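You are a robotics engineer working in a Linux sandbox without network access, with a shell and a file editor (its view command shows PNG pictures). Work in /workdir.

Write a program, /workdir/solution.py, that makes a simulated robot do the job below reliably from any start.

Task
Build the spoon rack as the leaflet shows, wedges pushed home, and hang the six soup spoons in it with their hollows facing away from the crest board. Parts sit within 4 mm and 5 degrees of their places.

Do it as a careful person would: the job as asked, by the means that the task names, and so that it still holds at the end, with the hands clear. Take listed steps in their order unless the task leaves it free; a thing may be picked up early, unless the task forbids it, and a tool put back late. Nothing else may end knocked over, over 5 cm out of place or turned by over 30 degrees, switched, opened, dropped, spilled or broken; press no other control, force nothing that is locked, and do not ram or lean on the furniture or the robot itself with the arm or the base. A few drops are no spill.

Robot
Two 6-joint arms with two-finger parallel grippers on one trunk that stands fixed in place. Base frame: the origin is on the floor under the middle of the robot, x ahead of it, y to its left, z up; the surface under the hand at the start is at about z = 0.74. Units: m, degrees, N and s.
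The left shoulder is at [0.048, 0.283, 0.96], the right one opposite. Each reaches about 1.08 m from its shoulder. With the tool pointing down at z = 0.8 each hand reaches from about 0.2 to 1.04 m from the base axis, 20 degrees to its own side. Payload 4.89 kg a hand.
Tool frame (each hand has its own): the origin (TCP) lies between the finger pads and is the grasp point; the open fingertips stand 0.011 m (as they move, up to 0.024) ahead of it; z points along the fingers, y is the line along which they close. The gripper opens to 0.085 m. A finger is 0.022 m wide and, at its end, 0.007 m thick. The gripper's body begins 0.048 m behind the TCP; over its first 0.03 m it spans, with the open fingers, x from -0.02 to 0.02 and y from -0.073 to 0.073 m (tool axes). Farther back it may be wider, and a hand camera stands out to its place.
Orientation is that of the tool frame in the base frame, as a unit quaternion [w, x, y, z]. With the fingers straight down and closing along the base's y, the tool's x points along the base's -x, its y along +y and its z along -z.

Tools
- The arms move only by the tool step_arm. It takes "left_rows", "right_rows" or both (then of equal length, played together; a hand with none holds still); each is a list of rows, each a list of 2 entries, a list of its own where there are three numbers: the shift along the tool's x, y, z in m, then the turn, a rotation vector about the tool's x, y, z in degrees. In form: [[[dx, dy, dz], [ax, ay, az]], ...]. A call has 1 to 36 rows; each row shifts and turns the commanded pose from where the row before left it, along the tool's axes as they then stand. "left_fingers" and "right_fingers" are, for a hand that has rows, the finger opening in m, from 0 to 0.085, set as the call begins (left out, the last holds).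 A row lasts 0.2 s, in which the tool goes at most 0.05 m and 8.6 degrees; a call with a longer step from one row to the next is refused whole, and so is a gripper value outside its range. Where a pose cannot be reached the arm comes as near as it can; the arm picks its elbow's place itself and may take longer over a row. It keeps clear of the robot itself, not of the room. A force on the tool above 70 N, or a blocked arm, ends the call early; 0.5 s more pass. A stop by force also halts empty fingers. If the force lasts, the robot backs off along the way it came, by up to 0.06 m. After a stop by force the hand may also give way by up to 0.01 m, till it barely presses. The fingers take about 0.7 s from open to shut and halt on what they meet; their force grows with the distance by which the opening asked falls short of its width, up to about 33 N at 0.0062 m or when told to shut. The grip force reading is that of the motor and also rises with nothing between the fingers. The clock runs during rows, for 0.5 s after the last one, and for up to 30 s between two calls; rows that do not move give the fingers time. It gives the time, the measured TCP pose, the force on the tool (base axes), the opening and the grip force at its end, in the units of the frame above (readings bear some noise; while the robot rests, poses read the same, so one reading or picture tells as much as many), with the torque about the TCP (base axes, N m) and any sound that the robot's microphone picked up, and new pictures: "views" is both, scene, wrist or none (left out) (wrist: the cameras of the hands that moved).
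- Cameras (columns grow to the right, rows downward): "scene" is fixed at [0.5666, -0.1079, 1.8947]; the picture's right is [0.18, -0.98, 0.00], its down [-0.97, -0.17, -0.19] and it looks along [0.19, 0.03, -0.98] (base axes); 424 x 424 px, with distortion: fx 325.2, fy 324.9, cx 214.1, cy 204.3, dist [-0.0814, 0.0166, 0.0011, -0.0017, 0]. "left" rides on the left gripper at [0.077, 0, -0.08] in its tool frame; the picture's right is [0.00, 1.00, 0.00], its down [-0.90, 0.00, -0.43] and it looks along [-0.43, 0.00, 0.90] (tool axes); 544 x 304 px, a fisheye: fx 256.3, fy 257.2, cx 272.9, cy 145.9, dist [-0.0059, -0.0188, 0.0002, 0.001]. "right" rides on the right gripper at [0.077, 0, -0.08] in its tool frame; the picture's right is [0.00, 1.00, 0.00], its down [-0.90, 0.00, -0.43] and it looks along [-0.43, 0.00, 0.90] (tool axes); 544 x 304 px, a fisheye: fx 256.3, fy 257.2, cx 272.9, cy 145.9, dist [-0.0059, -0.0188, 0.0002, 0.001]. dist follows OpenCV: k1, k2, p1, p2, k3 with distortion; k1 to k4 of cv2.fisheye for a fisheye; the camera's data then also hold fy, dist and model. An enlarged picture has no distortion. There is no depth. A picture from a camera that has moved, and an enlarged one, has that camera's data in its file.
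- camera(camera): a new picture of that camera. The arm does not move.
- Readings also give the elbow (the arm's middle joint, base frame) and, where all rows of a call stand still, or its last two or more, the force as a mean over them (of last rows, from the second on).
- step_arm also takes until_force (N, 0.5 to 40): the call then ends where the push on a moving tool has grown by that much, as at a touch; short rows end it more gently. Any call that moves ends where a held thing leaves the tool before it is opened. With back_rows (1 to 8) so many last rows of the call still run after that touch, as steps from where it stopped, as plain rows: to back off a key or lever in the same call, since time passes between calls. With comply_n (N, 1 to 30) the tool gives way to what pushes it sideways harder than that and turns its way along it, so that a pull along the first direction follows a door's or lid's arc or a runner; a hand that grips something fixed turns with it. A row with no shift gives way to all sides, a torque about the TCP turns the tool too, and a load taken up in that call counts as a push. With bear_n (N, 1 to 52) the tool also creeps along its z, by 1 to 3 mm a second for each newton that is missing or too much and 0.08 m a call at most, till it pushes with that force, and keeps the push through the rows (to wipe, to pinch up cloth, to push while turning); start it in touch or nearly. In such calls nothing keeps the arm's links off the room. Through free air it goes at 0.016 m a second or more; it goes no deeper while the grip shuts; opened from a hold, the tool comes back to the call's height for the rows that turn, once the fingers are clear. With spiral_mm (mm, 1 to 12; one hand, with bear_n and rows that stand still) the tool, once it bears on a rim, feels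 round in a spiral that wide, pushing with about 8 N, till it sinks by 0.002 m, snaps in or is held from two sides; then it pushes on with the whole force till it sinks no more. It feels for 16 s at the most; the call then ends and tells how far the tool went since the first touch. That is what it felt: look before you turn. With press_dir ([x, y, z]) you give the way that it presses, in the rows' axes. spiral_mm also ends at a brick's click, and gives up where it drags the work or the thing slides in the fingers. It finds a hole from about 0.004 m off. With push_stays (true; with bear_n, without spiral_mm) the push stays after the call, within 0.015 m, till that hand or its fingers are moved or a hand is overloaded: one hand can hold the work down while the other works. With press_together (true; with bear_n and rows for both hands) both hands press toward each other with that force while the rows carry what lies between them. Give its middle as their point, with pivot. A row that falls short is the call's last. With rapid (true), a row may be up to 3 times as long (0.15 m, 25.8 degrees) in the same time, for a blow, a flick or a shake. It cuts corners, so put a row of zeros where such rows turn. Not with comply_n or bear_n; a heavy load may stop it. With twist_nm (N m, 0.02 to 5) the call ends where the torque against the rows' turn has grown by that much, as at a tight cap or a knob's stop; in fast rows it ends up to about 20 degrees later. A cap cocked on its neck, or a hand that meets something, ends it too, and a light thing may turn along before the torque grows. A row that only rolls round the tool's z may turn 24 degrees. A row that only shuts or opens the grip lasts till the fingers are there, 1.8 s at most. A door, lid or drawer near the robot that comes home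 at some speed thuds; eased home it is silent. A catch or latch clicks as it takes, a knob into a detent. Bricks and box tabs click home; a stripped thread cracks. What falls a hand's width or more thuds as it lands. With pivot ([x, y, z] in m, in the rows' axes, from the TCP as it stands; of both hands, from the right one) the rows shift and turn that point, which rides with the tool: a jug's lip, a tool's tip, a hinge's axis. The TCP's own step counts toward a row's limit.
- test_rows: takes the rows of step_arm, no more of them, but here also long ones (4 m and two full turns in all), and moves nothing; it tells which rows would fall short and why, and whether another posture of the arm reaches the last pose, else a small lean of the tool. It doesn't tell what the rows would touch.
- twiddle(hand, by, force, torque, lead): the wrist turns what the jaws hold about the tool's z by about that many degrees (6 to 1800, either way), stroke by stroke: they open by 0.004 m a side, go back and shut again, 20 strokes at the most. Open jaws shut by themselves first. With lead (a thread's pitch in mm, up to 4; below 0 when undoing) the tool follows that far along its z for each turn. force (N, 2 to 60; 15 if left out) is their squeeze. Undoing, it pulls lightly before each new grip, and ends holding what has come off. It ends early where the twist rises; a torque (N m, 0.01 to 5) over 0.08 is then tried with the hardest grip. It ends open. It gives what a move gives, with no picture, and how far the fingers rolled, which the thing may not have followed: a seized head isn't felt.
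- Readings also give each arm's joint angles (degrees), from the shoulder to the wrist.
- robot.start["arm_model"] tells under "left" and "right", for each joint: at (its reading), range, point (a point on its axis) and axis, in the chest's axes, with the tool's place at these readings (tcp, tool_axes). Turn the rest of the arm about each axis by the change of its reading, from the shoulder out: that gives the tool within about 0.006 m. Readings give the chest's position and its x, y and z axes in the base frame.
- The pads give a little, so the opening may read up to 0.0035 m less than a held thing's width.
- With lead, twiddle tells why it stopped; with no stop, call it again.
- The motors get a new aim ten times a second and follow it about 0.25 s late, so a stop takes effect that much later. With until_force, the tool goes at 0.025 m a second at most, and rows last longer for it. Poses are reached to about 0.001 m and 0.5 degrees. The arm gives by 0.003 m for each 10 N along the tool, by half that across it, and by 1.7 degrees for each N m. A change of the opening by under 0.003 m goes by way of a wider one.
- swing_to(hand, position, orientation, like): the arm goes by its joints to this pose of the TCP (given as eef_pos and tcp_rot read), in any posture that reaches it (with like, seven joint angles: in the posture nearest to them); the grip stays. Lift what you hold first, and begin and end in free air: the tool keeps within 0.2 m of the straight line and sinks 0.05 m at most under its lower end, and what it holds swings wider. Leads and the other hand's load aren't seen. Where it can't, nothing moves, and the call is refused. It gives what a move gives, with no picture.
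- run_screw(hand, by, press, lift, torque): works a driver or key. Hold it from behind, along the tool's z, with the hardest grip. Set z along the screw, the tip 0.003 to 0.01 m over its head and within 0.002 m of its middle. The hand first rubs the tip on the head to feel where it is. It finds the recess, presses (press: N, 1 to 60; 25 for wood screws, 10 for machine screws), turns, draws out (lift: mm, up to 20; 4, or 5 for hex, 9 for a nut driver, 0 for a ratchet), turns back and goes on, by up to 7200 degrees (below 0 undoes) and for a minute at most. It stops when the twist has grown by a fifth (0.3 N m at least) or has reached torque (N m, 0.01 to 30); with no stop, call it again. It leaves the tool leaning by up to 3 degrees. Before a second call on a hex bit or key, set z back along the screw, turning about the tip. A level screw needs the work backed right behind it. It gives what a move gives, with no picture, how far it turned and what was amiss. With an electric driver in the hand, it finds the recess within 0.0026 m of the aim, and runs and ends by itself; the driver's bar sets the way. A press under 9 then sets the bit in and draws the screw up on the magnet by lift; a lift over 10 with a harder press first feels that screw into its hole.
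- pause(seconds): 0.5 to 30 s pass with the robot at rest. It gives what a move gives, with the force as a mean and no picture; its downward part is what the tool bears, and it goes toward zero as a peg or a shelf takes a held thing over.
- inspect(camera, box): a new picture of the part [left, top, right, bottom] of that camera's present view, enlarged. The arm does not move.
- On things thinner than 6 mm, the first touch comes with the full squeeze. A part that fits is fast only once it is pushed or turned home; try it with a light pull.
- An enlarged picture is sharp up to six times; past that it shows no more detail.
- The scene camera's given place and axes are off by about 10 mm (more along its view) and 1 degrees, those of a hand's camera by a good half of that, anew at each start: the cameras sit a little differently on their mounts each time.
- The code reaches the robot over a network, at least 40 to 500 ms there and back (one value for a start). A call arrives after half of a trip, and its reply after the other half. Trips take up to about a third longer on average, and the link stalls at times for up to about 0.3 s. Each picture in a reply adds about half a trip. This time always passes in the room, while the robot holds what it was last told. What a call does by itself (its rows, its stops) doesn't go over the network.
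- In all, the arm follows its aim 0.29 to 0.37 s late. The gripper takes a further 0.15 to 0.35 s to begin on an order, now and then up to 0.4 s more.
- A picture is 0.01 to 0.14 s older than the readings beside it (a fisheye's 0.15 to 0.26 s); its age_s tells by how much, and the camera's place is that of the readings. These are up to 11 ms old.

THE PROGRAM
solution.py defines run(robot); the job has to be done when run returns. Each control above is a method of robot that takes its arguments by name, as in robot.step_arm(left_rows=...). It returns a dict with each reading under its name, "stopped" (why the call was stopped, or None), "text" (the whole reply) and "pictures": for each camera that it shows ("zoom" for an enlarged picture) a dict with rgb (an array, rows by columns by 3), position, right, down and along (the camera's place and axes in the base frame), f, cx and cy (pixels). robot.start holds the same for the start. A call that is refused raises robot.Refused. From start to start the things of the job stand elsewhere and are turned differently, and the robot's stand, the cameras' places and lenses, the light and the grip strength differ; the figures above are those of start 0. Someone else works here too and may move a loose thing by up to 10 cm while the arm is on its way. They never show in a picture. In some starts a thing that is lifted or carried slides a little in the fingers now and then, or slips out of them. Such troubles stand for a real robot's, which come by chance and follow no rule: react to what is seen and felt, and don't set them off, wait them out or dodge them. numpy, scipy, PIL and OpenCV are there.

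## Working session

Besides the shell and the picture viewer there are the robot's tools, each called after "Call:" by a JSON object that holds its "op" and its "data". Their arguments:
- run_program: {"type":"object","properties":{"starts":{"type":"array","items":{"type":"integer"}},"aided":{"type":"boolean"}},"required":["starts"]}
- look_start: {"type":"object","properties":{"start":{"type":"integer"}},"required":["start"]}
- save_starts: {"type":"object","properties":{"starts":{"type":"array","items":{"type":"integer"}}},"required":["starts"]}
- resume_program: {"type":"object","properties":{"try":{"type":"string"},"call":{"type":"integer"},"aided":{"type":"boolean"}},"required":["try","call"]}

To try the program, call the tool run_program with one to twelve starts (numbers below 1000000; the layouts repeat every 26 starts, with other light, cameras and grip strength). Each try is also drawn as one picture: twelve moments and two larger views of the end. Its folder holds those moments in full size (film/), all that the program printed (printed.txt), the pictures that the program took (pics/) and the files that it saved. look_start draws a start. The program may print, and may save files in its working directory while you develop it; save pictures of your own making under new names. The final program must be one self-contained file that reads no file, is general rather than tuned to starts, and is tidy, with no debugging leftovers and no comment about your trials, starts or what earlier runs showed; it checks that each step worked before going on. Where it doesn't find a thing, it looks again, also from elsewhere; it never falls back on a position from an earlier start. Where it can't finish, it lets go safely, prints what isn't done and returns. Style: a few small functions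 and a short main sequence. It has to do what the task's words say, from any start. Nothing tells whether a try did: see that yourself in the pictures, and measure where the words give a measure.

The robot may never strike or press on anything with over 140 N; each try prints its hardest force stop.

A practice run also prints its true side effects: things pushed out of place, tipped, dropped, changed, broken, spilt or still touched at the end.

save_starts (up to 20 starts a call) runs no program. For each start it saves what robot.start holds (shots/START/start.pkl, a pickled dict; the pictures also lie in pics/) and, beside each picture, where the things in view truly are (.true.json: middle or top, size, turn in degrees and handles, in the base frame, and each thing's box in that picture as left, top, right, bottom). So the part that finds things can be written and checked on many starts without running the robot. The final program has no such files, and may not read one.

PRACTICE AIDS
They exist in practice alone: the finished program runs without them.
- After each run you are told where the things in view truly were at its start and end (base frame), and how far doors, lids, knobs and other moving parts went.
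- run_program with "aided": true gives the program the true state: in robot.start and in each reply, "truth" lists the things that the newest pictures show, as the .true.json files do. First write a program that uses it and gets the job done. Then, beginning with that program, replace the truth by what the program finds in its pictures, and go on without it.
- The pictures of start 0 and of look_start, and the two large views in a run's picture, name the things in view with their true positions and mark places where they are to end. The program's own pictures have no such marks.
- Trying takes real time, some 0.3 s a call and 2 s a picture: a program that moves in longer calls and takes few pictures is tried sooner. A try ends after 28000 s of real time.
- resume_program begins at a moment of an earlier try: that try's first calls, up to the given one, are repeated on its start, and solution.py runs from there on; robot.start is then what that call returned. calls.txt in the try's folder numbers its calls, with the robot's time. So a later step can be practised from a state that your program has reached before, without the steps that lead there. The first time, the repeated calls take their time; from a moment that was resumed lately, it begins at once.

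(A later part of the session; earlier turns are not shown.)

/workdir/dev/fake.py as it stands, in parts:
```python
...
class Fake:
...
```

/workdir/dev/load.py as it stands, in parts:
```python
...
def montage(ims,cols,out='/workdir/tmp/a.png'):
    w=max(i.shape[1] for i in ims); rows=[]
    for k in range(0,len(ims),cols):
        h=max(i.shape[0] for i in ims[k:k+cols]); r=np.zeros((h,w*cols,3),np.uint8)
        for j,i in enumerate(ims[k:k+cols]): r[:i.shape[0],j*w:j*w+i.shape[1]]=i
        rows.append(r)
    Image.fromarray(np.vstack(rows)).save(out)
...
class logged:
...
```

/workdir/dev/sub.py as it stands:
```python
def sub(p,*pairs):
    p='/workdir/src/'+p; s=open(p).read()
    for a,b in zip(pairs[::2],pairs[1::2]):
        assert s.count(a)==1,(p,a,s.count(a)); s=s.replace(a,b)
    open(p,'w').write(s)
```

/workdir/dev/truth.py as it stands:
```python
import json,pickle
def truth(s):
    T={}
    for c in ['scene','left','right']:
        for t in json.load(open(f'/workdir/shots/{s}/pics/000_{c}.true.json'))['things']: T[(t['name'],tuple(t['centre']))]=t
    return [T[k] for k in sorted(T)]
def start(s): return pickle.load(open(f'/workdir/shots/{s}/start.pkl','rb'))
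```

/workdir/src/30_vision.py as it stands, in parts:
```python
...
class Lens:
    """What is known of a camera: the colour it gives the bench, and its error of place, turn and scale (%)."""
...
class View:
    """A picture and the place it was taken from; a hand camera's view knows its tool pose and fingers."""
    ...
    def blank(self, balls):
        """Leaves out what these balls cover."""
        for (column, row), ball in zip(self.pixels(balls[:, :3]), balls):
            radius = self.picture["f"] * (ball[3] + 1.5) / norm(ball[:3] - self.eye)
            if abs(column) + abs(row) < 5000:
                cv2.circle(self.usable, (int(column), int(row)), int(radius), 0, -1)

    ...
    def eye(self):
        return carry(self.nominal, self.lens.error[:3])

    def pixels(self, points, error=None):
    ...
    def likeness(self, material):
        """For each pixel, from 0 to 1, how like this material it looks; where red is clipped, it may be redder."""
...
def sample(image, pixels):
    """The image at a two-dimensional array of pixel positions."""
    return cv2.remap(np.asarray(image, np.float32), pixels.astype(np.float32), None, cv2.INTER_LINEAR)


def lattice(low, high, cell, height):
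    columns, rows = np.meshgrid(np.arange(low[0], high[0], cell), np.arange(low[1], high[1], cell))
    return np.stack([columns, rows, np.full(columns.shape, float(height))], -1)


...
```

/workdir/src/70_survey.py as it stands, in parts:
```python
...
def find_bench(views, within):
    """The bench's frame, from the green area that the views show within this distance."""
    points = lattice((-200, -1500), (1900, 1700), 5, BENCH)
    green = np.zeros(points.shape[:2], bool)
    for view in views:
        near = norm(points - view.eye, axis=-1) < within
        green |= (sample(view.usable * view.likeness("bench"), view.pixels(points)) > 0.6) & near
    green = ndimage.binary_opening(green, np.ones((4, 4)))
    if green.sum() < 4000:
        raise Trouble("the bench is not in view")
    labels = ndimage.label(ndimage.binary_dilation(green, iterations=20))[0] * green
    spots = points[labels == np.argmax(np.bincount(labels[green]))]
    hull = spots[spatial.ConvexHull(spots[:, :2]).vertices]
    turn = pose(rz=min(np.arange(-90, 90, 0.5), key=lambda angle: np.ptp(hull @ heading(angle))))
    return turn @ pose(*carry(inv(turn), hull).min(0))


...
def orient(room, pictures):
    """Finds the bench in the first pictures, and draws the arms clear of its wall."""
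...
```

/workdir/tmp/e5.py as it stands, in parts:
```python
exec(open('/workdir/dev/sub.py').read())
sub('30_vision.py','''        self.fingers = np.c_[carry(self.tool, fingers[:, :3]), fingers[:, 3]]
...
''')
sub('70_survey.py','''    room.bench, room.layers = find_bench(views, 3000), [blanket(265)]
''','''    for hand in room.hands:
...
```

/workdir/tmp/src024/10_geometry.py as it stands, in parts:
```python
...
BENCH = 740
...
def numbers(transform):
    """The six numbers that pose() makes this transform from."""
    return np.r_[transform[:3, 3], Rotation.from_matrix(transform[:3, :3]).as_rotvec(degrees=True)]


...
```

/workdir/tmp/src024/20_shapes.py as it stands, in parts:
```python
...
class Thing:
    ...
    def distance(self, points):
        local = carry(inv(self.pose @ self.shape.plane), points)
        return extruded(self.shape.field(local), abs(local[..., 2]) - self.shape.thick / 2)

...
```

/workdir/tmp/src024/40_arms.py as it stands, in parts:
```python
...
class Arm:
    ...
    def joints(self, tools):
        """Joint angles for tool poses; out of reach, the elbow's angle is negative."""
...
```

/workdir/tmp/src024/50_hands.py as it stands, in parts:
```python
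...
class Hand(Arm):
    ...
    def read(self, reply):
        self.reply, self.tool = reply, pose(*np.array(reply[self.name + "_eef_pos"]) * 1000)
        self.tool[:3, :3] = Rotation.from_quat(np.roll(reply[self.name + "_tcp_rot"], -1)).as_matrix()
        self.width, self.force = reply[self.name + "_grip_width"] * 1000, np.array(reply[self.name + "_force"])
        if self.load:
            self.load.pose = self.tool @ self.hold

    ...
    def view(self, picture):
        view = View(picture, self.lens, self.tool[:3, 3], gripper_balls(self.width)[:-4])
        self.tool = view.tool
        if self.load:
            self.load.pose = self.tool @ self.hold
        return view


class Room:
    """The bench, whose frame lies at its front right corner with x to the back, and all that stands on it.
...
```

```bash
cd /workdir && export OMP_NUM_THREADS=1 OPENBLAS_NUM_THREADS=1 && cat > tmp/w1.py <<'E'
exec(open('/workdir/dev/load.py').read())
import os
S=sorted(int(d) for d in os.listdir('shots'))
res={}
for s in S:
    room=Room(Fake(s)); P=start(s)['pictures']
    try:
        orient(room,P); n=numbers(room.bench)
        res.setdefault(s%26,[]).append('%d:(%.0f,%.0f,%.0f|%.0f,%.0f)'%(s,n[0],n[1],n[5],*[h.joints(h.rest)[0] for h in room.hands]))
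    except Exception as e: res.setdefault(s%26,[]).append('%d:%r'%(s,e))
for k in sorted(res): print(k,' '.join(res[k]))
E
time python tmp/w1.py
```

```text
0 0:(630,-570,0|-30,-0) 5200:(625,-595,0|-30,-0) 5226:(630,-580,0|-30,-0) 5252:(640,-575,0|-30,-0)
1 1:(778,47,45|-30,45) 5201:(767,37,44|-30,45) 5227:(792,37,45|-30,45) 5253:(788,43,45|-30,45)
2 2:(635,-670,0|-30,-15) 5202:(635,-690,0|-30,-15) 5228:(627,-679,-0|-30,-15) 5254:(640,-685,0|-30,-15)
3 3:(567,-580,-0|-30,-0) 5203:(580,-585,0|-30,-0) 5229:(550,-585,0|-30,-0) 5255:(595,-570,0|-30,-0)
4 4:(590,-570,0|-30,-0) 5204:(585,-565,0|-30,-0) 5230:(595,-575,0|-30,-0) 5256:(567,-565,-1|-30,-0)
5 5:(580,-560,0|-30,-0) 5205:(546,-590,-2|-30,-0) 5231:(590,-570,0|-30,-0) 5257:(575,-574,-0|-30,-0)
6 6:(635,-590,0|-30,-0) 5206:(623,-584,-0|-30,-0) 5232:(635,-575,0|-30,-0)
7 7:(615,-560,0|-30,-0) 5207:(635,-575,0|-30,-0) 5233:(571,-568,-2|-30,-0)
8 8:(574,-576,-0|-30,-0) 5208:(590,-560,0|-30,-0) 5234:(572,-601,-0|-30,-0)
9 9:(583,-615,-0|-30,-0) 5209:(590,-615,0|-30,-0) 5235:(580,-625,0|-30,-0)
10 10:(553,-574,-2|-30,-0) 5210:(580,-610,0|-30,-0) 5236:(579,-581,-0|-30,-0)
11 11:(554,-574,-2|-30,-0) 5211:(541,-565,-2|-30,-0) 5237:(570,-565,0|-30,-0)
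12 12:(585,-575,0|-30,-0) 5212:(590,-575,0|-30,-0) 5238:(585,-575,0|-30,-0)
13 13:(78,-768,-44|-30,-30) 5213:(67,-757,-45|-30,-30) 5239:(77,-737,-45|-30,-30) 5265:(58,-772,-45|-30,-30)
14 14:(590,-615,0|-30,-0) 5214:(590,-650,0|-30,-15) 5240:(575,-617,-1|-30,-0)
15 15:(585,-580,0|-30,-0) 5215:(533,-578,-2|-30,-0) 5241:(565,-565,-0|-30,-0)
16 16:(812,7,45|-30,30) 5216:(747,13,44|-30,45) 5242:(760,37,44|-30,45) 5268:(776,22,44|-30,45)
17 17:(555,-564,-2|-30,-0) 5217:(590,-595,0|-30,-0) 5243:(566,-565,-1|-30,-0)
18 18:(580,-625,0|-30,-0) 5218:(566,-620,-1|-30,-0) 5244:(582,-630,-0|-30,-0)
19 19:(577,-568,-0|-30,-0) 5219:(567,-597,-2|-30,-0) 5245:(590,-565,0|-30,-0)
20 20:(635,-625,0|-30,-0) 5220:(645,-620,0|-30,-0) 5246:(635,-615,0|-30,-0)
21 21:(572,-580,-0|-30,-0) 5221:(595,-591,0|-30,-0) 5247:(580,-565,0|-30,-0)
22 22:(576,-636,-0|-30,-0) 152:(590,-630,0|-30,-0) 5222:(590,-630,0|-30,-0) 5248:(590,-620,0|-30,-0)
23 23:(629,-633,-0|-30,-0) 5223:(559,-605,-3|-30,-0) 5249:(626,-619,-0|-30,-0)
24 24:(580,-575,0|-30,-0) 5224:(565,-565,0|-30,-0) 5250:(568,-569,-0|-30,-0)
25 25:(585,-565,0|-30,-0) 5225:(585,-680,0|-30,-15) 5251:(585,-585,0|-30,-0)
real	0m16.863s
user	0m16.271s
sys	0m0.635s
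```

```bash
cd /workdir && export OMP_NUM_THREADS=1 OPENBLAS_NUM_THREADS=1 && cat > tmp/w2.py <<'E'
exec(open('/workdir/dev/load.py').read())
s=int(sys.argv[1])
room=Room(Fake(s)); P=start(s)['pictures']
views=[View(P["scene"], Lens(P["scene"]))] + [hand.view(P[hand.name]) for hand in room.hands]
for hand in room.hands: views[0].blank(hand.idle + (0, 0, 0, 40))
print(numbers(find_bench(views,3000)), P['scene']['position'])
for v in views:
    try: print(numbers(find_bench([v],3000)))
    except Exception as e: print(e)
points = lattice((-200, -1500), (1900, 1700), 5, BENCH)
G=[np.uint8((sample(v.usable * v.likeness("bench"), v.pixels(points)) > 0.6)*250) for v in views]
top=np.dstack(G).transpose(1,0,2)[::-1,::-1]
montage([v.picture['rgb'] for v in views]+[np.uint8(np.dstack([v.likeness('bench')*250,(v.likeness('bench')>.6)*250,v.usable*80])) for v in views]+[top[:,50:594]],3)
E
python tmp/w2.py 5225
```

```text
[ 585. -680.  740.    0.    0.    0.] [-0.11  0.91  1.25]
[ 657.63 -690.45  740.      0.      0.      2.  ]
[ 578.29 -546.71  740.      0.      0.     -0.5 ]
[ 480.58 -553.5   740.      0.      0.     -6.  ]
```

View /workdir/tmp/a.png

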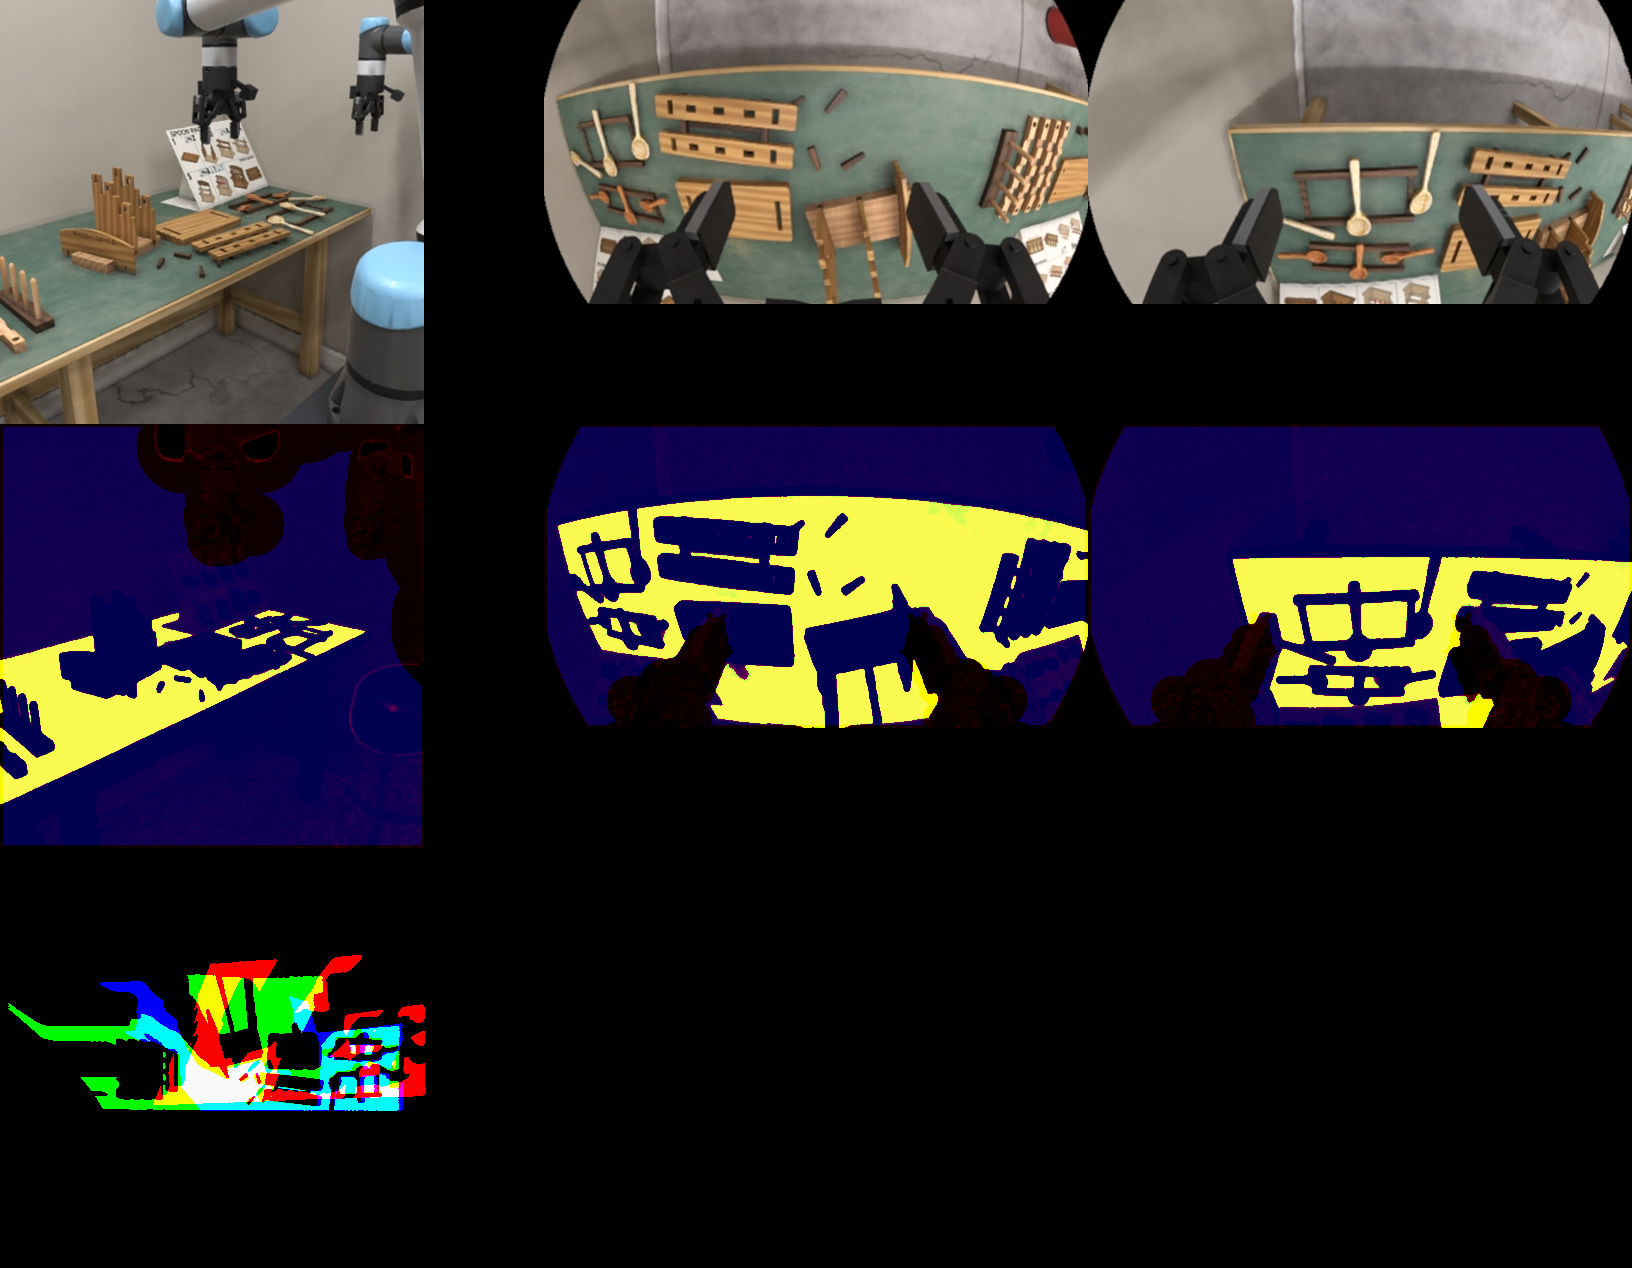

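```bash
cd /workdir && export OMP_NUM_THREADS=1 OPENBLAS_NUM_THREADS=1 && cp -r src tmp/src024b && cat > tmp/e6.py <<'E'
exec(open('/workdir/dev/sub.py').read())
sub('70_survey.py','''    """The bench's frame, from the green area that the views show within this distance."""''','''    """The bench's frame, from the green area that the views show within this distance and not too obliquely."""''',
'''        near = norm(points - view.eye, axis=-1) < within
''','''        near = norm(points - view.eye, axis=-1) < min(within, 2.5 * (view.eye[2] - BENCH))
''')
E
python tmp/e6.py; python tmp/w1.py
```

```text
0 0:(639,-573,0|-30,-0) 5200:(625,-595,0|-30,-0) 5226:(630,-570,0|-30,-0) 5252:(640,-575,0|-30,-0)
1 1:(778,47,45|-30,45) 5201:(767,37,44|-30,45) 5227:(792,37,45|-30,45) 5253:(792,46,46|-30,45)
2 2:(635,-670,0|-30,-15) 5202:(635,-685,0|-30,-15) 5228:(627,-670,-0|-30,-15) 5254:(640,-680,0|-30,-15)
3 3:(575,-580,0|-30,-0) 5203:(580,-570,0|-30,-0) 5229:(550,-585,0|-30,-0) 5255:(595,-570,0|-30,-0)
4 4:(590,-570,0|-30,-0) 5204:(585,-565,0|-30,-0) 5230:(595,-575,0|-30,-0) 5256:(567,-565,-1|-30,-0)
5 5:(591,-562,0|-30,-0) 5205:(595,-595,0|-30,-0) 5231:(590,-570,0|-30,-0) 5257:(575,-574,-0|-30,-0)
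6 6:(635,-565,0|-30,-0) 5206:(635,-585,0|-30,-0) 5232:(635,-575,0|-30,-0)
7 7:(615,-560,0|-30,-0) 5207:(635,-575,0|-30,-0) 5233:(610,-575,0|-30,-0)
8 8:(574,-574,-0|-30,-0) 5208:(590,-560,0|-30,-0) 5234:(572,-599,-0|-30,-0)
9 9:(583,-615,-0|-30,-0) 5209:(590,-615,0|-30,-0) 5235:(592,-630,0|-30,-0)
10 10:(553,-574,-2|-30,-0) 5210:(580,-595,0|-30,-0) 5236:(585,-580,0|-30,-0)
11 11:(554,-574,-2|-30,-0) 5211:(585,-570,0|-30,-0) 5237:(570,-565,0|-30,-0)
12 12:(585,-575,0|-30,-0) 5212:(595,-577,0|-30,-0) 5238:(585,-575,0|-30,-0)
13 13:(78,-768,-44|-30,-30) 5213:(67,-757,-45|-30,-30) 5239:(74,-730,-46|-30,-30) 5265:(58,-772,-45|-30,-30)
14 14:(590,-615,0|-30,-0) 5214:(590,-650,0|-30,-15) 5240:(575,-615,-1|-30,-0)
15 15:(585,-580,0|-30,-0) 5215:(575,-580,0|-30,-0) 5241:(565,-565,-0|-30,-0)
16 16:(770,50,45|-30,45) 5216:(747,13,44|-30,45) 5242:(760,37,44|-30,45) 5268:(771,27,44|-30,45)
17 17:(555,-564,-2|-30,-0) 5217:(590,-595,0|-30,-0) 5243:(566,-565,-1|-30,-0)
18 18:(580,-625,0|-30,-0) 5218:(566,-620,-1|-30,-0) 5244:(582,-630,-0|-30,-0)
19 19:(577,-568,-0|-30,-0) 5219:(585,-605,0|-30,-0) 5245:(590,-565,0|-30,-0)
20 20:(635,-625,0|-30,-0) 5220:(645,-620,0|-30,-0) 5246:(635,-615,0|-30,-0)
21 21:(580,-580,0|-30,-0) 5221:(595,-591,0|-30,-0) 5247:(580,-565,0|-30,-0)
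22 22:(576,-620,-0|-30,-0) 152:(590,-630,0|-30,-0) 5222:(590,-630,0|-30,-0) 5248:(590,-620,0|-30,-0)
23 23:(629,-625,-0|-30,-0) 5223:(614,-610,-0|-30,-0) 5249:(626,-615,-0|-30,-0)
24 24:(580,-575,0|-30,-0) 5224:(565,-565,0|-30,-0) 5250:(568,-569,-0|-30,-0)
25 25:(585,-565,0|-30,-0) 5225:(576,-565,-0|-30,-0) 5251:(585,-585,0|-30,-0)
```

```bash
cd /workdir && export OMP_NUM_THREADS=1 OPENBLAS_NUM_THREADS=1 && cat > tmp/w3.py <<'E'
exec(open('/workdir/dev/load.py').read())
import os
for r in sorted(glob.glob('runs/024_*')+glob.glob('runs/021_*')):
    try:
        V=logged(r[5:]); D=pickle.load(open(r+'/room.pkl','rb'))
    except Exception as e: print(r,e); continue
    vs=V[2:9]
    for v in vs: v.lens.error=[w['error'] for w in V.R if w['hand']==v.hand][-1]
    print(r,numbers(D['bench'])[[0,1,5]],numbers(find_bench(vs,800))[[0,1,5]],[int(v.eye[2]-740) for v in vs])
E
python tmp/w3.py; grep -nE "^==|!!| - (grasp|rake|locate)" runs/024_start153/log.txt | tail -50 | cut -c1-200
```

```text
runs/021_start61 [ 595. -620.    0.] [ 595. -620.    0.] [407, 409, 406, 411, 407, 417, 437]
runs/021_start65 [  87.5 -747.5  -45. ] [  87.5 -747.5  -45. ] [402, 399, 401, 400, 400, 400, 401]
runs/021_start67 [ 590. -570.    0.] [ 590. -570.    0.] [414, 413, 415, 413, 413, 413, 438]
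runs/021_start68 [785.  50.  45.] [785.  50.  45.] [407, 408, 428, 408, 428, 411, 428]
runs/021_start70 [ 590. -620.    0.] [ 590. -620.    0.] [403, 407, 406, 402, 404, 404, 428]
runs/021_start74 [ 595. -615.    0.] [ 595. -615.    0.] [419, 419, 417, 419, 420, 411, 432]
runs/021_start77 [ 590. -565.    0.] [ 590. -565.    0.] [412, 412, 413, 411, 412, 405, 427]
runs/021_start78 [ 640. -570.    0.] [ 640. -570.    0.] [405, 404, 406, 408, 408, 409, 410]
runs/021_start79 [782.5  52.5  45. ] [782.5  52.5  45. ] [412, 415, 435, 415, 417, 417, 438]
runs/021_start80 [ 640. -670.    0.] [ 640. -670.    0.] [397, 396, 397, 396, 396, 409, 431]
runs/021_start81 [ 590. -570.    0.] [ 590. -570.    0.] [425, 424, 423, 424, 422, 399, 421]
runs/021_start83 [ 590. -565.    0.] [ 590. -565.    0.] [397, 398, 398, 398, 397, 404, 422]
runs/024_start142 [ 595. -565.    0.] [ 595. -565.    0.] [408, 412, 408, 410, 411, 399, 424]
runs/024_start143 [  85. -745.  -45.] [  85. -745.  -45.] [415, 414, 414, 417, 414, 416, 417]
runs/024_start144 [ 590. -615.    0.] [ 590. -615.    0.] [421, 421, 422, 422, 423, 409, 431]
runs/024_start145 [ 595. -565.    0.] [ 595. -565.    0.] [413, 415, 414, 413, 412, 408, 430]
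runs/024_start146 [782.5  52.5  45. ] [782.5  52.5  45. ] [401, 401, 422, 401, 401, 400, 423]
runs/024_start147 [ 590. -565.    0.] [ 590. -565.    0.] [408, 408, 407, 410, 409, 417, 440]
runs/024_start148 [ 590. -615.    0.] [ 590. -615.    0.] [421, 423, 422, 422, 422, 401, 423]
runs/024_start149 [ 590. -570.    0.] [ 590. -570.    0.] [413, 414, 413, 414, 413, 410, 431]
runs/024_start150 [ 640. -620.    0.] [ 640. -620.    0.] [415, 413, 414, 412, 416, 409, 410]
runs/024_start151 [ 595. -570.    0.] [ 595. -570.    0.] [413, 414, 412, 412, 416, 414, 415]
runs/024_start152 [Errno 2] No such file or directory: 'runs/024_start152/room.pkl'
runs/024_start153 [ 640. -615.    0.] [ 640. -615.    0.] [407, 409, 410, 572, 410, 402, 407]
394: - locate wedge [718.4 254.2 746. ] #253 cpu80
403: - grasp wedge right w13 at[-20   0  -2] lean10 tw0 bank0 cam[-1.  0.] cost 0.0 to seat #258 cpu80
439:== fill 7 a wedge #279 cpu82
440: - locate wedge [798.9 117.6 750.1] #279 cpu85
449: - grasp wedge left w13 at[-15   0   3] lean40 tw0 bank0 cam[-1.  0.] cost 0.7 to seat #284 cpu86
546:== build  #314 cpu90
605:== fill 8 the crest board #320 cpu92
606: - locate crest board [921.1 273.8 791. ] #320 cpu93
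611: - grasp crest board right w8 at[-50   0  38] lean50 tw0 bank0 cam[-1.  0.] cost 1.8 to seat #324 cpu93
639:== fill 9 a long spoon #341 cpu94
640: - locate long ash spoon [ 746.4 -302.   761.1] #341 cpu97
651: - grasp long ash spoon right w25 at[46  0 -5] lean0 tw0 bank0 cam[ 1. -0.] cost 0.0 to seat #345 cpu99
686:== fill 10 a long spoon #366 cpu100
687: - locate long ash spoon [ 744.1 -380.2  760.8] #366 cpu102
698: - grasp long ash spoon right w25 at[46  0 -5] lean0 tw0 bank0 cam[ 1. -0.] cost 0.0 to seat #370 cpu104
733:== fill 11 a long spoon #391 cpu105
734: - locate long ash spoon [ 741.4 -458.1  761.7] #391 cpu106
745: - grasp long ash spoon right w25 at[46  0 -3] lean10 tw0 bank0 cam[ 1. -0.] cost 0.0 to seat #395 cpu107
778:== fill 12 a short spoon #415 cpu109
779: - locate short cherry spoon [ 953.9 -556.4  752.7] #415 cpu110
790: - grasp short cherry spoon right w25 at[38  0  2] lean40 tw0 bank0 cam[ 1. -0.] cost 2.0 to seat #419 cpu111
822:== fill 13 a short spoon #437 cpu113
823: - locate short cherry spoon [ 923.6 -363.8  759.8] #437 cpu115
834: - grasp short cherry spoon right w25 at[33  0 -5] lean0 tw0 bank0 cam[ 1. -0.] cost 3.1 to [734.3  68.1  66.1] #441 cpu117
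850: - locate short cherry spoon [750.6 104.7 746. ] #452 cpu119
861: - grasp short cherry spoon left w25 at[33  0 -3] lean10 tw0 bank0 cam[ 1. -0.] cost 0.0 to seat #457 cpu121
894:== fill 14 a short spoon #476 cpu122
895: - locate short cherry spoon [ 756.7 -555.4  750.3] #476 cpu123
906:!! TROUBLE the short cherry spoon is not where it was
907:== review  #480 cpu124
916:== build  #494 cpu133
1023:== fill 14 a short spoon #504 cpu139
1024: - locate short cherry spoon [ 733.9 -600.1  750.1] #504 cpu140
1034: - grasp short cherry spoon right w15 at[82  0  3] lean45 tw45 bank0 cam[1. 0.] cost 10.5 to [821.8 151.  150.8] #508 cpu142
1046:!! TROUBLE the fingers did not get hold of the short cherry spoon
1047:== review  #517 cpu143
1061:== build  #538 cpu152
1187:== fill 14 a short spoon #555 cpu159
1188: - locate short cherry spoon [ 748.  -618.   750.9] #555 cpu161
1198: - grasp short cherry spoon right w15 at[82  0  3] lean45 tw57 bank0 cam[-1.  0.] cost 13.0 to [821.8 151.  150.8] #559 cpu163
1212:!! TROUBLE the fingers did not get hold of the short cherry spoon
1213:== review  #570 cpu163
1225:== build  #588 cpu173
1326:== fill 14 a short spoon #596 cpu177
1327: - locate short cherry spoon [ 763.6 -623.2  752.1] #596 cpu179
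1337: - rake  #600 cpu181
1344:!! TROUBLE no grip brings the short cherry spoon nearer to its place
1345:!! SKIPPED a short spoon
1346:== review  #606 cpu183
1358:== build  #625 cpu195
```

```bash
cd /workdir && sed -n '1024,1046p;1188,1212p;1327,1344p' runs/024_start153/log.txt | cut -c1-220; grep -hE -A14 " - grasp .* tw(25|45|57|2[0-9]) " runs/02[0-4]_start*/log.txt | grep -E " - grasp|!!| - put_down" | cut -c1-120 | awk '/grasp/{printf "\n%s", $0; next}{printf " => %s", substr($0,1,40)}' | grep -E "tw(45|57)" | sed 's/ - grasp //; s/ cam.*cpu[0-9]*//' | sort | uniq -c
```

```text
 - locate short cherry spoon [ 733.9 -600.1  750.1] #504 cpu140
     r #505 t1354 n14   at [ 768.9 -555.8  829.7] err [-0.9 -1.6  2.2] 0.5 F [-0.7 -0.4  0.4] w47.1   
     r #507 t1358 n7   at [ 715.5 -551.2  831.3] err [ 0.5 -0.2 -0.2] 0.4 F [ 0.  -0.6 -0.8] w47.1   
   fit short cherry spoon [149, 150] sup 0.65 seen 256 [ 0.4  0.5 -3.9 -3.8 -1.3 -0.6] TRUE-belief [-0.5 -1.  -0.2] yaw 0.5 tilt 0/2 roll 2 afloat -0.5
   fit short cherry spoon [149, 150] sup 0.68 seen 256 [ 0.4  0.9 -4.   1.3 -1.2 -0.6] TRUE-belief [-0.5 -1.  -0.1] yaw 0.5 tilt 0/1 roll 1 afloat -0.4
   fit short cherry spoon [149, 150] sup 0.56 seen 254 [  0.2  -0.6  -4.5 -15.2  -1.5  -0.4] TRUE-belief [-0.7 -0.8  0.3] yaw 0.7 tilt 0/7 roll 7 afloat -1.8
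   fit short cherry spoon [149, 150] sup 0.60 seen 255 [ 0.4  2.6 -3.2 11.6 -1.  -0.7] TRUE-belief [-0.5 -0.7 -0.1] yaw 0.3 tilt 0/10 roll -10 afloat -1.8
   fit short cherry spoon [149, 150] sup 0.61 seen 249 [  0.2  -2.3  -4.2 -26.5  -2.1  -0.2] TRUE-belief [-0.7 -0.6  0.5] yaw 1.1 tilt 0/17 roll 17 afloat -3.9
   fit short cherry spoon [149, 150] sup 0.58 seen 254 [ 0.6  3.3 -1.4 26.9 -0.4 -0.8] TRUE-belief [-0.3 -0.5 -0.8] yaw 0.4 tilt 0/17 roll -17 afloat -1.9
   fit short cherry spoon [149, 150] sup 0.66 seen 256 [ 0.  -0.  -0.  -0.   0.   0.1] TRUE-belief [-0.5 -0.9  0. ] yaw 0.4 tilt 0/0 roll 0 afloat -0.0
 - grasp short cherry spoon right w15 at[82  0  3] lean45 tw45 bank0 cam[1. 0.] cost 10.5 to [821.8 151.  150.8] #508 cpu142
     r #509 t1364 n12 open 57.2  at [ 659.2 -571.6  794.2] err [0.8 1.6 0.2] 0.2 F [ 1.   0.9 -0.5] w57.4   
   fit short cherry spoon [151] sup 0.70 seen 94 [ 0.2  0.5 -0.5 -0.1 -0.2  0.1] TRUE-belief [-0.3 -0.4  0.5] yaw 0.3 tilt 0/0 roll -0 afloat -0.6
   fit short cherry spoon [149, 150, 151] sup 0.67 seen 349 [ 0.   0.1 -0.2 -0.2 -0.2  0. ] TRUE-belief [-0.5 -0.9  0.2] yaw 0.4 tilt 0/0 roll -0 afloat -0.4
   fit short cherry spoon [149, 150, 151] sup 0.66 seen 350 [-0.   0.1 -0.   0.   0.  -0. ] TRUE-belief [-0.5 -0.9  0. ] yaw 0.4 tilt 0/0 roll -0 afloat -0.0
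     r #511 t1368 n7  {'until_force': 5} at [ 671.  -587.   774.9] err [ 0.1 -0.1 -1.1] 0.5 F [-0.2  0.5 -0.3] w57.4   
     r #512 t1369 n1  {'until_force': 5} at [ 671.5 -585.4  776. ] err [ 0.4  1.  -0.5] 0.4 F [ 1.1 -0.4 -0.4] w57.4   
     r #513 t1370 n1  {'until_force': 5} at [ 671.5 -586.6  776. ] err [ 0.5  0.3 -0.2] 0.2 F [-0.5  0.  -0.5] w57.4   
     r #514 t1372 n5  {'until_force': 5} at [ 677.8 -593.7  765.3] err [-0.1  0.2 -1. ] 0.3 F [-0.4 -0.5  0.4] w57.4   
     r #515 t1375 n1 open 0.0  at [ 677.4 -593.7  766.3] err [0. 0. 0.] 0.0 F [-0.5 -0.9 -0.4] w0.2 stopped in row 1 (right hand): the held thing left the tool; the comma  
     r #516 t1376 n1 open 57.2  at [ 677.5 -593.8  766.5] err [ 0.1 -0.1  0.2] 0.0 F [ 0.2 -0.8 -0.2] w57.2   
     r #517 t1378 n4   at [ 656.9 -574.   794.6] err [-0.6 -0.4  0.1] 0.0 F [-0.9 -0.5  0. ] w57.2   
!! TROUBLE the fingers did not get hold of the short cherry spoon
 - locate short cherry spoon [ 748.  -618.   750.9] #555 cpu161
     r #556 t1491 n23   at [ 775.6 -569.4  827.8] err [-1.   1.3 -2.7] 0.5 F [ 0.3 -0.6  0.5] w57.2   
     r #558 t1495 n11   at [ 795.6 -550.1  802. ] err [-0.5  1.   0.1] 0.2 F [0.2 0.3 0.3] w57.2   
   fit short cherry spoon [169, 170] sup 0.59 seen 243 [-2.   1.  -4.3 -6.6  3.9  0.9] TRUE-belief [-0.4 -0.2 -0.6] yaw 0.4 tilt 0/1 roll -1 afloat 0.2
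   fit short cherry spoon [169, 170] sup 0.58 seen 243 [-2.1  1.4 -4.1 -1.9  3.9  1.1] TRUE-belief [-0.4 -0.2 -0.7] yaw 0.3 tilt 0/2 roll -2 afloat 0.1
   fit short cherry spoon [169, 170] sup 0.57 seen 246 [ -2.4  -0.4  -5.6 -17.8   2.3  -0.3] TRUE-belief [-0.6  0.2  0.5] yaw 1.1 tilt 0/4 roll 4 afloat -2.1
   fit short cherry spoon [169, 170] sup 0.57 seen 243 [-2.2  2.8 -3.2 19.7  3.6  1.8] TRUE-belief [-0.5 -0.1 -0.7] yaw 0.4 tilt 0/2 roll -2 afloat 0.2
   fit short cherry spoon [169, 170] sup 0.40 seen 245 [ -1.9  -2.2  -4.6 -10.    4.3  -2.8] TRUE-belief [-0.1  0.   0. ] yaw 0.8 tilt 0/34 roll 34 afloat -3.4
   fit short cherry spoon [169, 170] sup 0.42 seen 242 [-2.6 -0.5  0.8 33.5  0.1 -0.9] TRUE-belief [-1.5 -1.2 -5.7] yaw 2.2 tilt 0/11 roll -10 afloat 1.2
   fit short cherry spoon [169, 170] sup 0.59 seen 243 [ 0.1 -0.3  0.  -0.   0.  -0.2] TRUE-belief [-0.5  0.1 -0. ] yaw 0.5 tilt 0/0 roll 0 afloat 0.0
 - grasp short cherry spoon right w15 at[82  0  3] lean45 tw57 bank0 cam[-1.  0.] cost 13.0 to [821.8 151.  150.8] #559 cpu163
     r #560 t1502 n8 open 76.5  at [ 689.2 -571.8  793.5] err [-0.8  0.7 -0.5] 0.2 F [0.5 0.7 0.1] w77.2   
   fit short cherry spoon [171] sup 0.62 seen 134 [ 0.1 -0.2 -0.1  0.1 -0.2 -0.1] TRUE-belief [-0.5 -0.1  0.1] yaw 0.6 tilt 0/0 roll 0 afloat -0.3
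   fit short cherry spoon [169, 170, 171] sup 0.58 seen 378 [ 0.1 -0.3  0.2  0.1 -0.3 -0.2] TRUE-belief [-0.5 -0.1 -0.2] yaw 0.7 tilt 0/0 roll 0 afloat -0.1
   fit short cherry spoon [169, 170, 171] sup 0.60 seen 378 [-0.1 -0.1  0.   0.   0.   0.1] TRUE-belief [-0.4 -0.1 -0. ] yaw 0.7 tilt 0/0 roll 0 afloat 0.0
     r #562 t1507 n7  {'until_force': 5} at [ 697.  -590.3  775.3] err [ 0.5 -0.5 -0.5] 0.2 F [0.9 0.1 0.4] w77.2   
     r #563 t1508 n1  {'until_force': 5} at [ 695.5 -589.9  776.5] err [-0.4 -0.7  0.5] 0.4 F [-0.5  0.1 -0.7] w77.2   
     r #564 t1509 n1  {'until_force': 5} at [ 695.3 -589.6  775.4] err [-1.  -0.7 -0.1] 0.3 F [0. 0. 1.] w77.2   
     r #565 t1511 n5  {'until_force': 5} at [ 698.  -598.   765.3] err [-1.6  0.3 -0.3] 0.2 F [-0.5  0.   0. ] w77.2   
     r #566 t1512 n1  {'until_force': 5} at [ 700.8 -599.   765.6] err [-0.2  0.  -0.4] 0.3 F [ 0.6  0.7 -0.1] w77.2   
     r #567 t1513 n1  {'until_force': 5} at [ 699.8 -599.5  765.6] err [-0.2 -0.6 -0.5] 0.3 F [-0.2  0.4 -0.1] w77.2   
     r #568 t1515 n1 open 0.0  at [ 699.9 -599.1  766.1] err [-0.1 -0.2  0. ] 0.3 F [0.4 1.1 1.7] w0.0   
     r #569 t1517 n1 open 76.5  at [ 699.6 -599.   765.9] err [-0.4 -0.1 -0.2] 0.3 F [ 0.3  0.3 -0.8] w77.0   
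     r #570 t1519 n4   at [ 691.  -573.1  794.6] err [ 0.2 -1.   0.3] 0.3 F [ 0.7 -0.1  0.1] w77.0   
!! TROUBLE the fingers did not get hold of the short cherry spoon
 - locate short cherry spoon [ 763.6 -623.2  752.1] #596 cpu179
     r #597 t1596 n16   at [ 757.4 -561.2  830.2] err [-1.7  1.   2.9] 0.3 F [-0.4  0.9  0.3] w77.2   
     r #599 t1600 n10   at [ 725.7 -561.8  818.2] err [-0.   0.4  0.9] 0.1 F [-0.2  0.4  0.6] w77.2   
   fit short cherry spoon [184, 185] sup 0.60 seen 251 [ 0.1  0.1 -3.9 -4.5 -4.2 -0.8] TRUE-belief [-0.5 -1.7 -1.4] yaw 1.5 tilt 7/10 roll 10 afloat -0.9
   fit short cherry spoon [184, 185] sup 0.58 seen 251 [ 0.1  0.9 -3.3  9.2 -4.4 -1.4] TRUE-belief [-0.4 -1.9 -1.8] yaw 1.6 tilt 7/10 roll 9 afloat -0.7
   fit short cherry spoon [184, 185] sup 0.57 seen 252 [  0.1  -0.3  -4.9 -12.3  -3.1  -0.3] TRUE-belief [-0.4 -1.2 -0.4] yaw 0.9 tilt 7/10 roll 10 afloat -1.1
   fit short cherry spoon [184, 185] sup 0.56 seen 250 [ 0.   2.3 -2.9 29.5 -3.8 -2.1] TRUE-belief [-0.5 -1.7 -1.5] yaw 1.5 tilt 7/8 roll 8 afloat -0.5
   fit short cherry spoon [184, 185] sup 0.49 seen 250 [  0.4  -2.2  -5.7 -19.9  -1.3   0.1] TRUE-belief [-0.1 -0.5  0.6] yaw 0.5 tilt 7/24 roll 24 afloat -2.8
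   fit short cherry spoon [184, 185] sup 0.44 seen 243 [-0.8  3.9 -0.1 12.4 -0.5 -2.5] TRUE-belief [-1.1  0.  -2.4] yaw 1.4 tilt 7/32 roll -32 afloat -1.2
   fit short cherry spoon [184, 185] sup 0.54 seen 254 [ 0.2 -1.7  0.  -0.   0.   1. ] TRUE-belief [-0.7  0.   1. ] yaw 0.5 tilt 7/0 roll 0 afloat 0.0
 - rake  #600 cpu181
     r #601 t1608 n1 open 0.0  at [ 725.8 -561.8  818.1] err [0.1 0.2 0.4] 0.1 F [0.4 0.3 0.5] w0.0   
     r #602 t1611 n11   at [ 717.  -606.6  796.3] err [-0.7  0.  -0.1] 0.3 F [ 0.3 -0.3 -0.2] w0.0   
     r #603 t1612 n4  {'until_force': 5} at [ 717.9 -606.5  783. ] err [-0.2  0.2  0.5] 0.3 F [ 0.   0.8 -0.1] w0.0   
     r #604 t1616 n16  {'until_force': 2} at [ 717.2 -606.7  771.4] err [-0.9 -0.  -0.1] 0.2 F [0.7 0.2 0.4] w0.0 stopped in row 13 (right hand): the force on the tool changed by as mu  
     r #605 t1620 n14  {'bear_n': 5, 'press_dir': [-0.8285728096049705, 0.001977809721925638, 0.5598778326135347]} at [ 717.  -588.1  765.2] err [-1.1  0.6 -6.3] 0.2 F [0.2 0.1 0.2] w0.0   
     r #606 t1621 n4   at [ 716.9 -588.3  784.6] err [-0.1 -0.2 -0.6] 0.1 F [-0.7  0.4  0.7] w0.0   
!! TROUBLE no grip brings the short cherry spoon nearer to its place
      1 short cherry spoon right w15 at[82  0  3] lean45 tw45 bank0 cam[1. 0.] cost 10.5 to [821.8 151.  150.8] #508 cp => !! TROUBLE the fingers did not get hold 
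      1 short cherry spoon right w15 at[82  0  3] lean45 tw57 bank0 cam[-1.  0.] cost 13.0 to [821.8 151.  150.8] #559  => !! TROUBLE the fingers did not get hold 
      1 short cherry spoon right w15 at[92  0  1] lean33 tw45 bank0 cam[-1.  0.] cost 9.7 to [698.5  99.7 114.8] #630 c => !! TROUBLE the fingers did not get hold 
      1 short cherry spoon right w17 at[64  0  1] lean33 tw45 bank0
      1 short cherry spoon right w24 at[24  0 -5] lean122 tw57 bank0 cam[-1.  0.] cost 13.4 to [741.2 179.7 149.2] #541 => !! TROUBLE the fingers did not get hold 
      1 wedge left w10 at[6 0 3] lean45 tw45 bank0
```

```bash
cd /workdir && cat > tmp/w4.py <<'E'
import glob,re,collections
C=collections.defaultdict(list)
for f in sorted(glob.glob('runs/0[12]*_start*/log.txt')):
    if f<'runs/019': continue
    L=open(f).read().split('\n')
    for i,l in enumerate(L):
        m=re.match(r' - grasp (.*?) (left|right) w(\d+) at\[(.*?)\] lean(\d+) tw(\d+) bank(-?\d+)',l)
        if m:
            out='?'
            for k in L[i+1:i+80]:
                if k.startswith('!!'): out='F:'+k[11:60].replace(m[1],''); break
                if re.match(r' - (locate|verify)|==',k): out='ok'; break
            if 'spoon' in m[1] or 'wedge' in m[1]:
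                C[(m[1],m[3],m[6])].append((out,f[5:-8],m[5],m[7]))
        if l.startswith(' - rake'):
            print(f, [x[:140] for x in L[i-12:i] if 'locate' in x], [x[:80] for x in L[i:] if ' - locate' in x][:1])
for k in sorted(C):
    v=C[k]; print(k,sum(x[0]=='ok' for x in v),'/',len(v),[(x[0][:30],x[1],x[2]) for x in v if x[0]!='ok'][:6] if k[2]!='0' else '', [(x[1],x[2]) for x in v if x[0]=='ok'] if int(k[2])>30 else '')
E
python tmp/w4.py
```

```text
runs/020_start45/log.txt [' - locate short cherry spoon [ 905.6 -454.7  756.5] #577 cpu438'] [' - locate short cherry spoon [ 902.9 -460.   752.1] #614 cpu491']
runs/020_start55/log.txt [' - locate wedge [1065.4   81.6  746.1] #334 cpu335'] [' - locate wedge [1066.9   81.2  746.1] #380 cpu382']
runs/020_start55/log.txt [' - locate wedge [1066.9   81.2  746.1] #380 cpu382'] [' - locate wedge [1066.9   81.9  746. ] #420 cpu432']
runs/020_start55/log.txt [' - locate wedge [1066.9   81.9  746. ] #420 cpu432'] [' - locate wedge [1065.9   83.5  746.3] #458 cpu476']
runs/020_start55/log.txt [' - locate wedge [1065.9   83.5  746.3] #458 cpu476'] [' - locate crest board [851.6 323.7 791. ] #503 cpu527']
runs/020_start55/log.txt [' - locate short cherry spoon [ 959.2 -310.5  748. ] #670 cpu592'] [' - locate short cherry spoon [ 977.  -310.7  746. ] #703 cpu649']
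runs/022_start111/log.txt [' - locate wedge [1066.    82.5  746. ] #367 cpu120'] [' - locate wedge [1066.3   81.9  746. ] #403 cpu145']
runs/024_start149/log.txt [' - locate short cherry spoon [ 905.3 -455.5  756.4] #530 cpu135'] [' - locate short cherry spoon [ 897.4 -458.5  755. ] #566 cpu155']
runs/024_start153/log.txt [' - locate short cherry spoon [ 763.6 -623.2  752.1] #596 cpu179'] []
('long ash spoon', '15', '0') 3 / 3  
('long ash spoon', '15', '25') 1 / 1 [] 
('long ash spoon', '16', '0') 11 / 11  
('long ash spoon', '18', '0') 3 / 3  
('long ash spoon', '18', '25') 2 / 4 [('F:the fingers did not get hold', '019_start39', '45'), ('F:the  slipped out of the righ', '021_start70', '24')] 
('long ash spoon', '25', '0') 134 / 143  
('long ash spoon', '25', '25') 7 / 7 [] 
('short cherry spoon', '15', '0') 4 / 9  
('short cherry spoon', '15', '25') 3 / 7 [('F:the  slipped out of the righ', '020_start45', '16'), ('F:the fingers did not get hold', '020_start50', '40'), ('F:the fingers did not get hold', '020_start50', '12'), ('F:the fingers did not get hold', '021_start68', '48')] 
('short cherry spoon', '15', '45') 1 / 3 [('F:the fingers did not get hold', '021_start67', '33'), ('F:the fingers did not get hold', '024_start153', '45')] [('019_start36', '33')]
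('short cherry spoon', '15', '57') 0 / 1 [('F:the fingers did not get hold', '024_start153', '45')] []
('short cherry spoon', '17', '0') 12 / 14  
('short cherry spoon', '17', '25') 12 / 14 [('F:the  slipped out of the righ', '020_start47', '32'), ('F:the  slipped out of the righ', '024_start149', '32')] 
('short cherry spoon', '17', '45') 1 / 1 [] [('024_start145', '33')]
('short cherry spoon', '24', '0') 1 / 3  
('short cherry spoon', '24', '25') 2 / 2 [] 
('short cherry spoon', '24', '57') 0 / 5 [('F:the fingers did not get hold', '019_start29', '12'), ('F:the fingers did not get hold', '019_start29', '12'), ('F:the fingers did not get hold', '019_start29', '12'), ('F:the fingers did not get hold', '019_start29', '12'), ('F:the fingers did not get hold', '021_start74', '122')] []
('short cherry spoon', '25', '0') 166 / 176  
('wedge', '10', '0') 25 / 27  
('wedge', '10', '45') 1 / 1 [] [('021_start70', '45')]
('wedge', '12', '0') 1 / 2  
('wedge', '13', '0') 282 / 301  
('wedge', '48', '0') 17 / 17  
('wedge', '48', '16') 2 / 2 [] 
('wedge', '48', '8') 7 / 7 [] 
```

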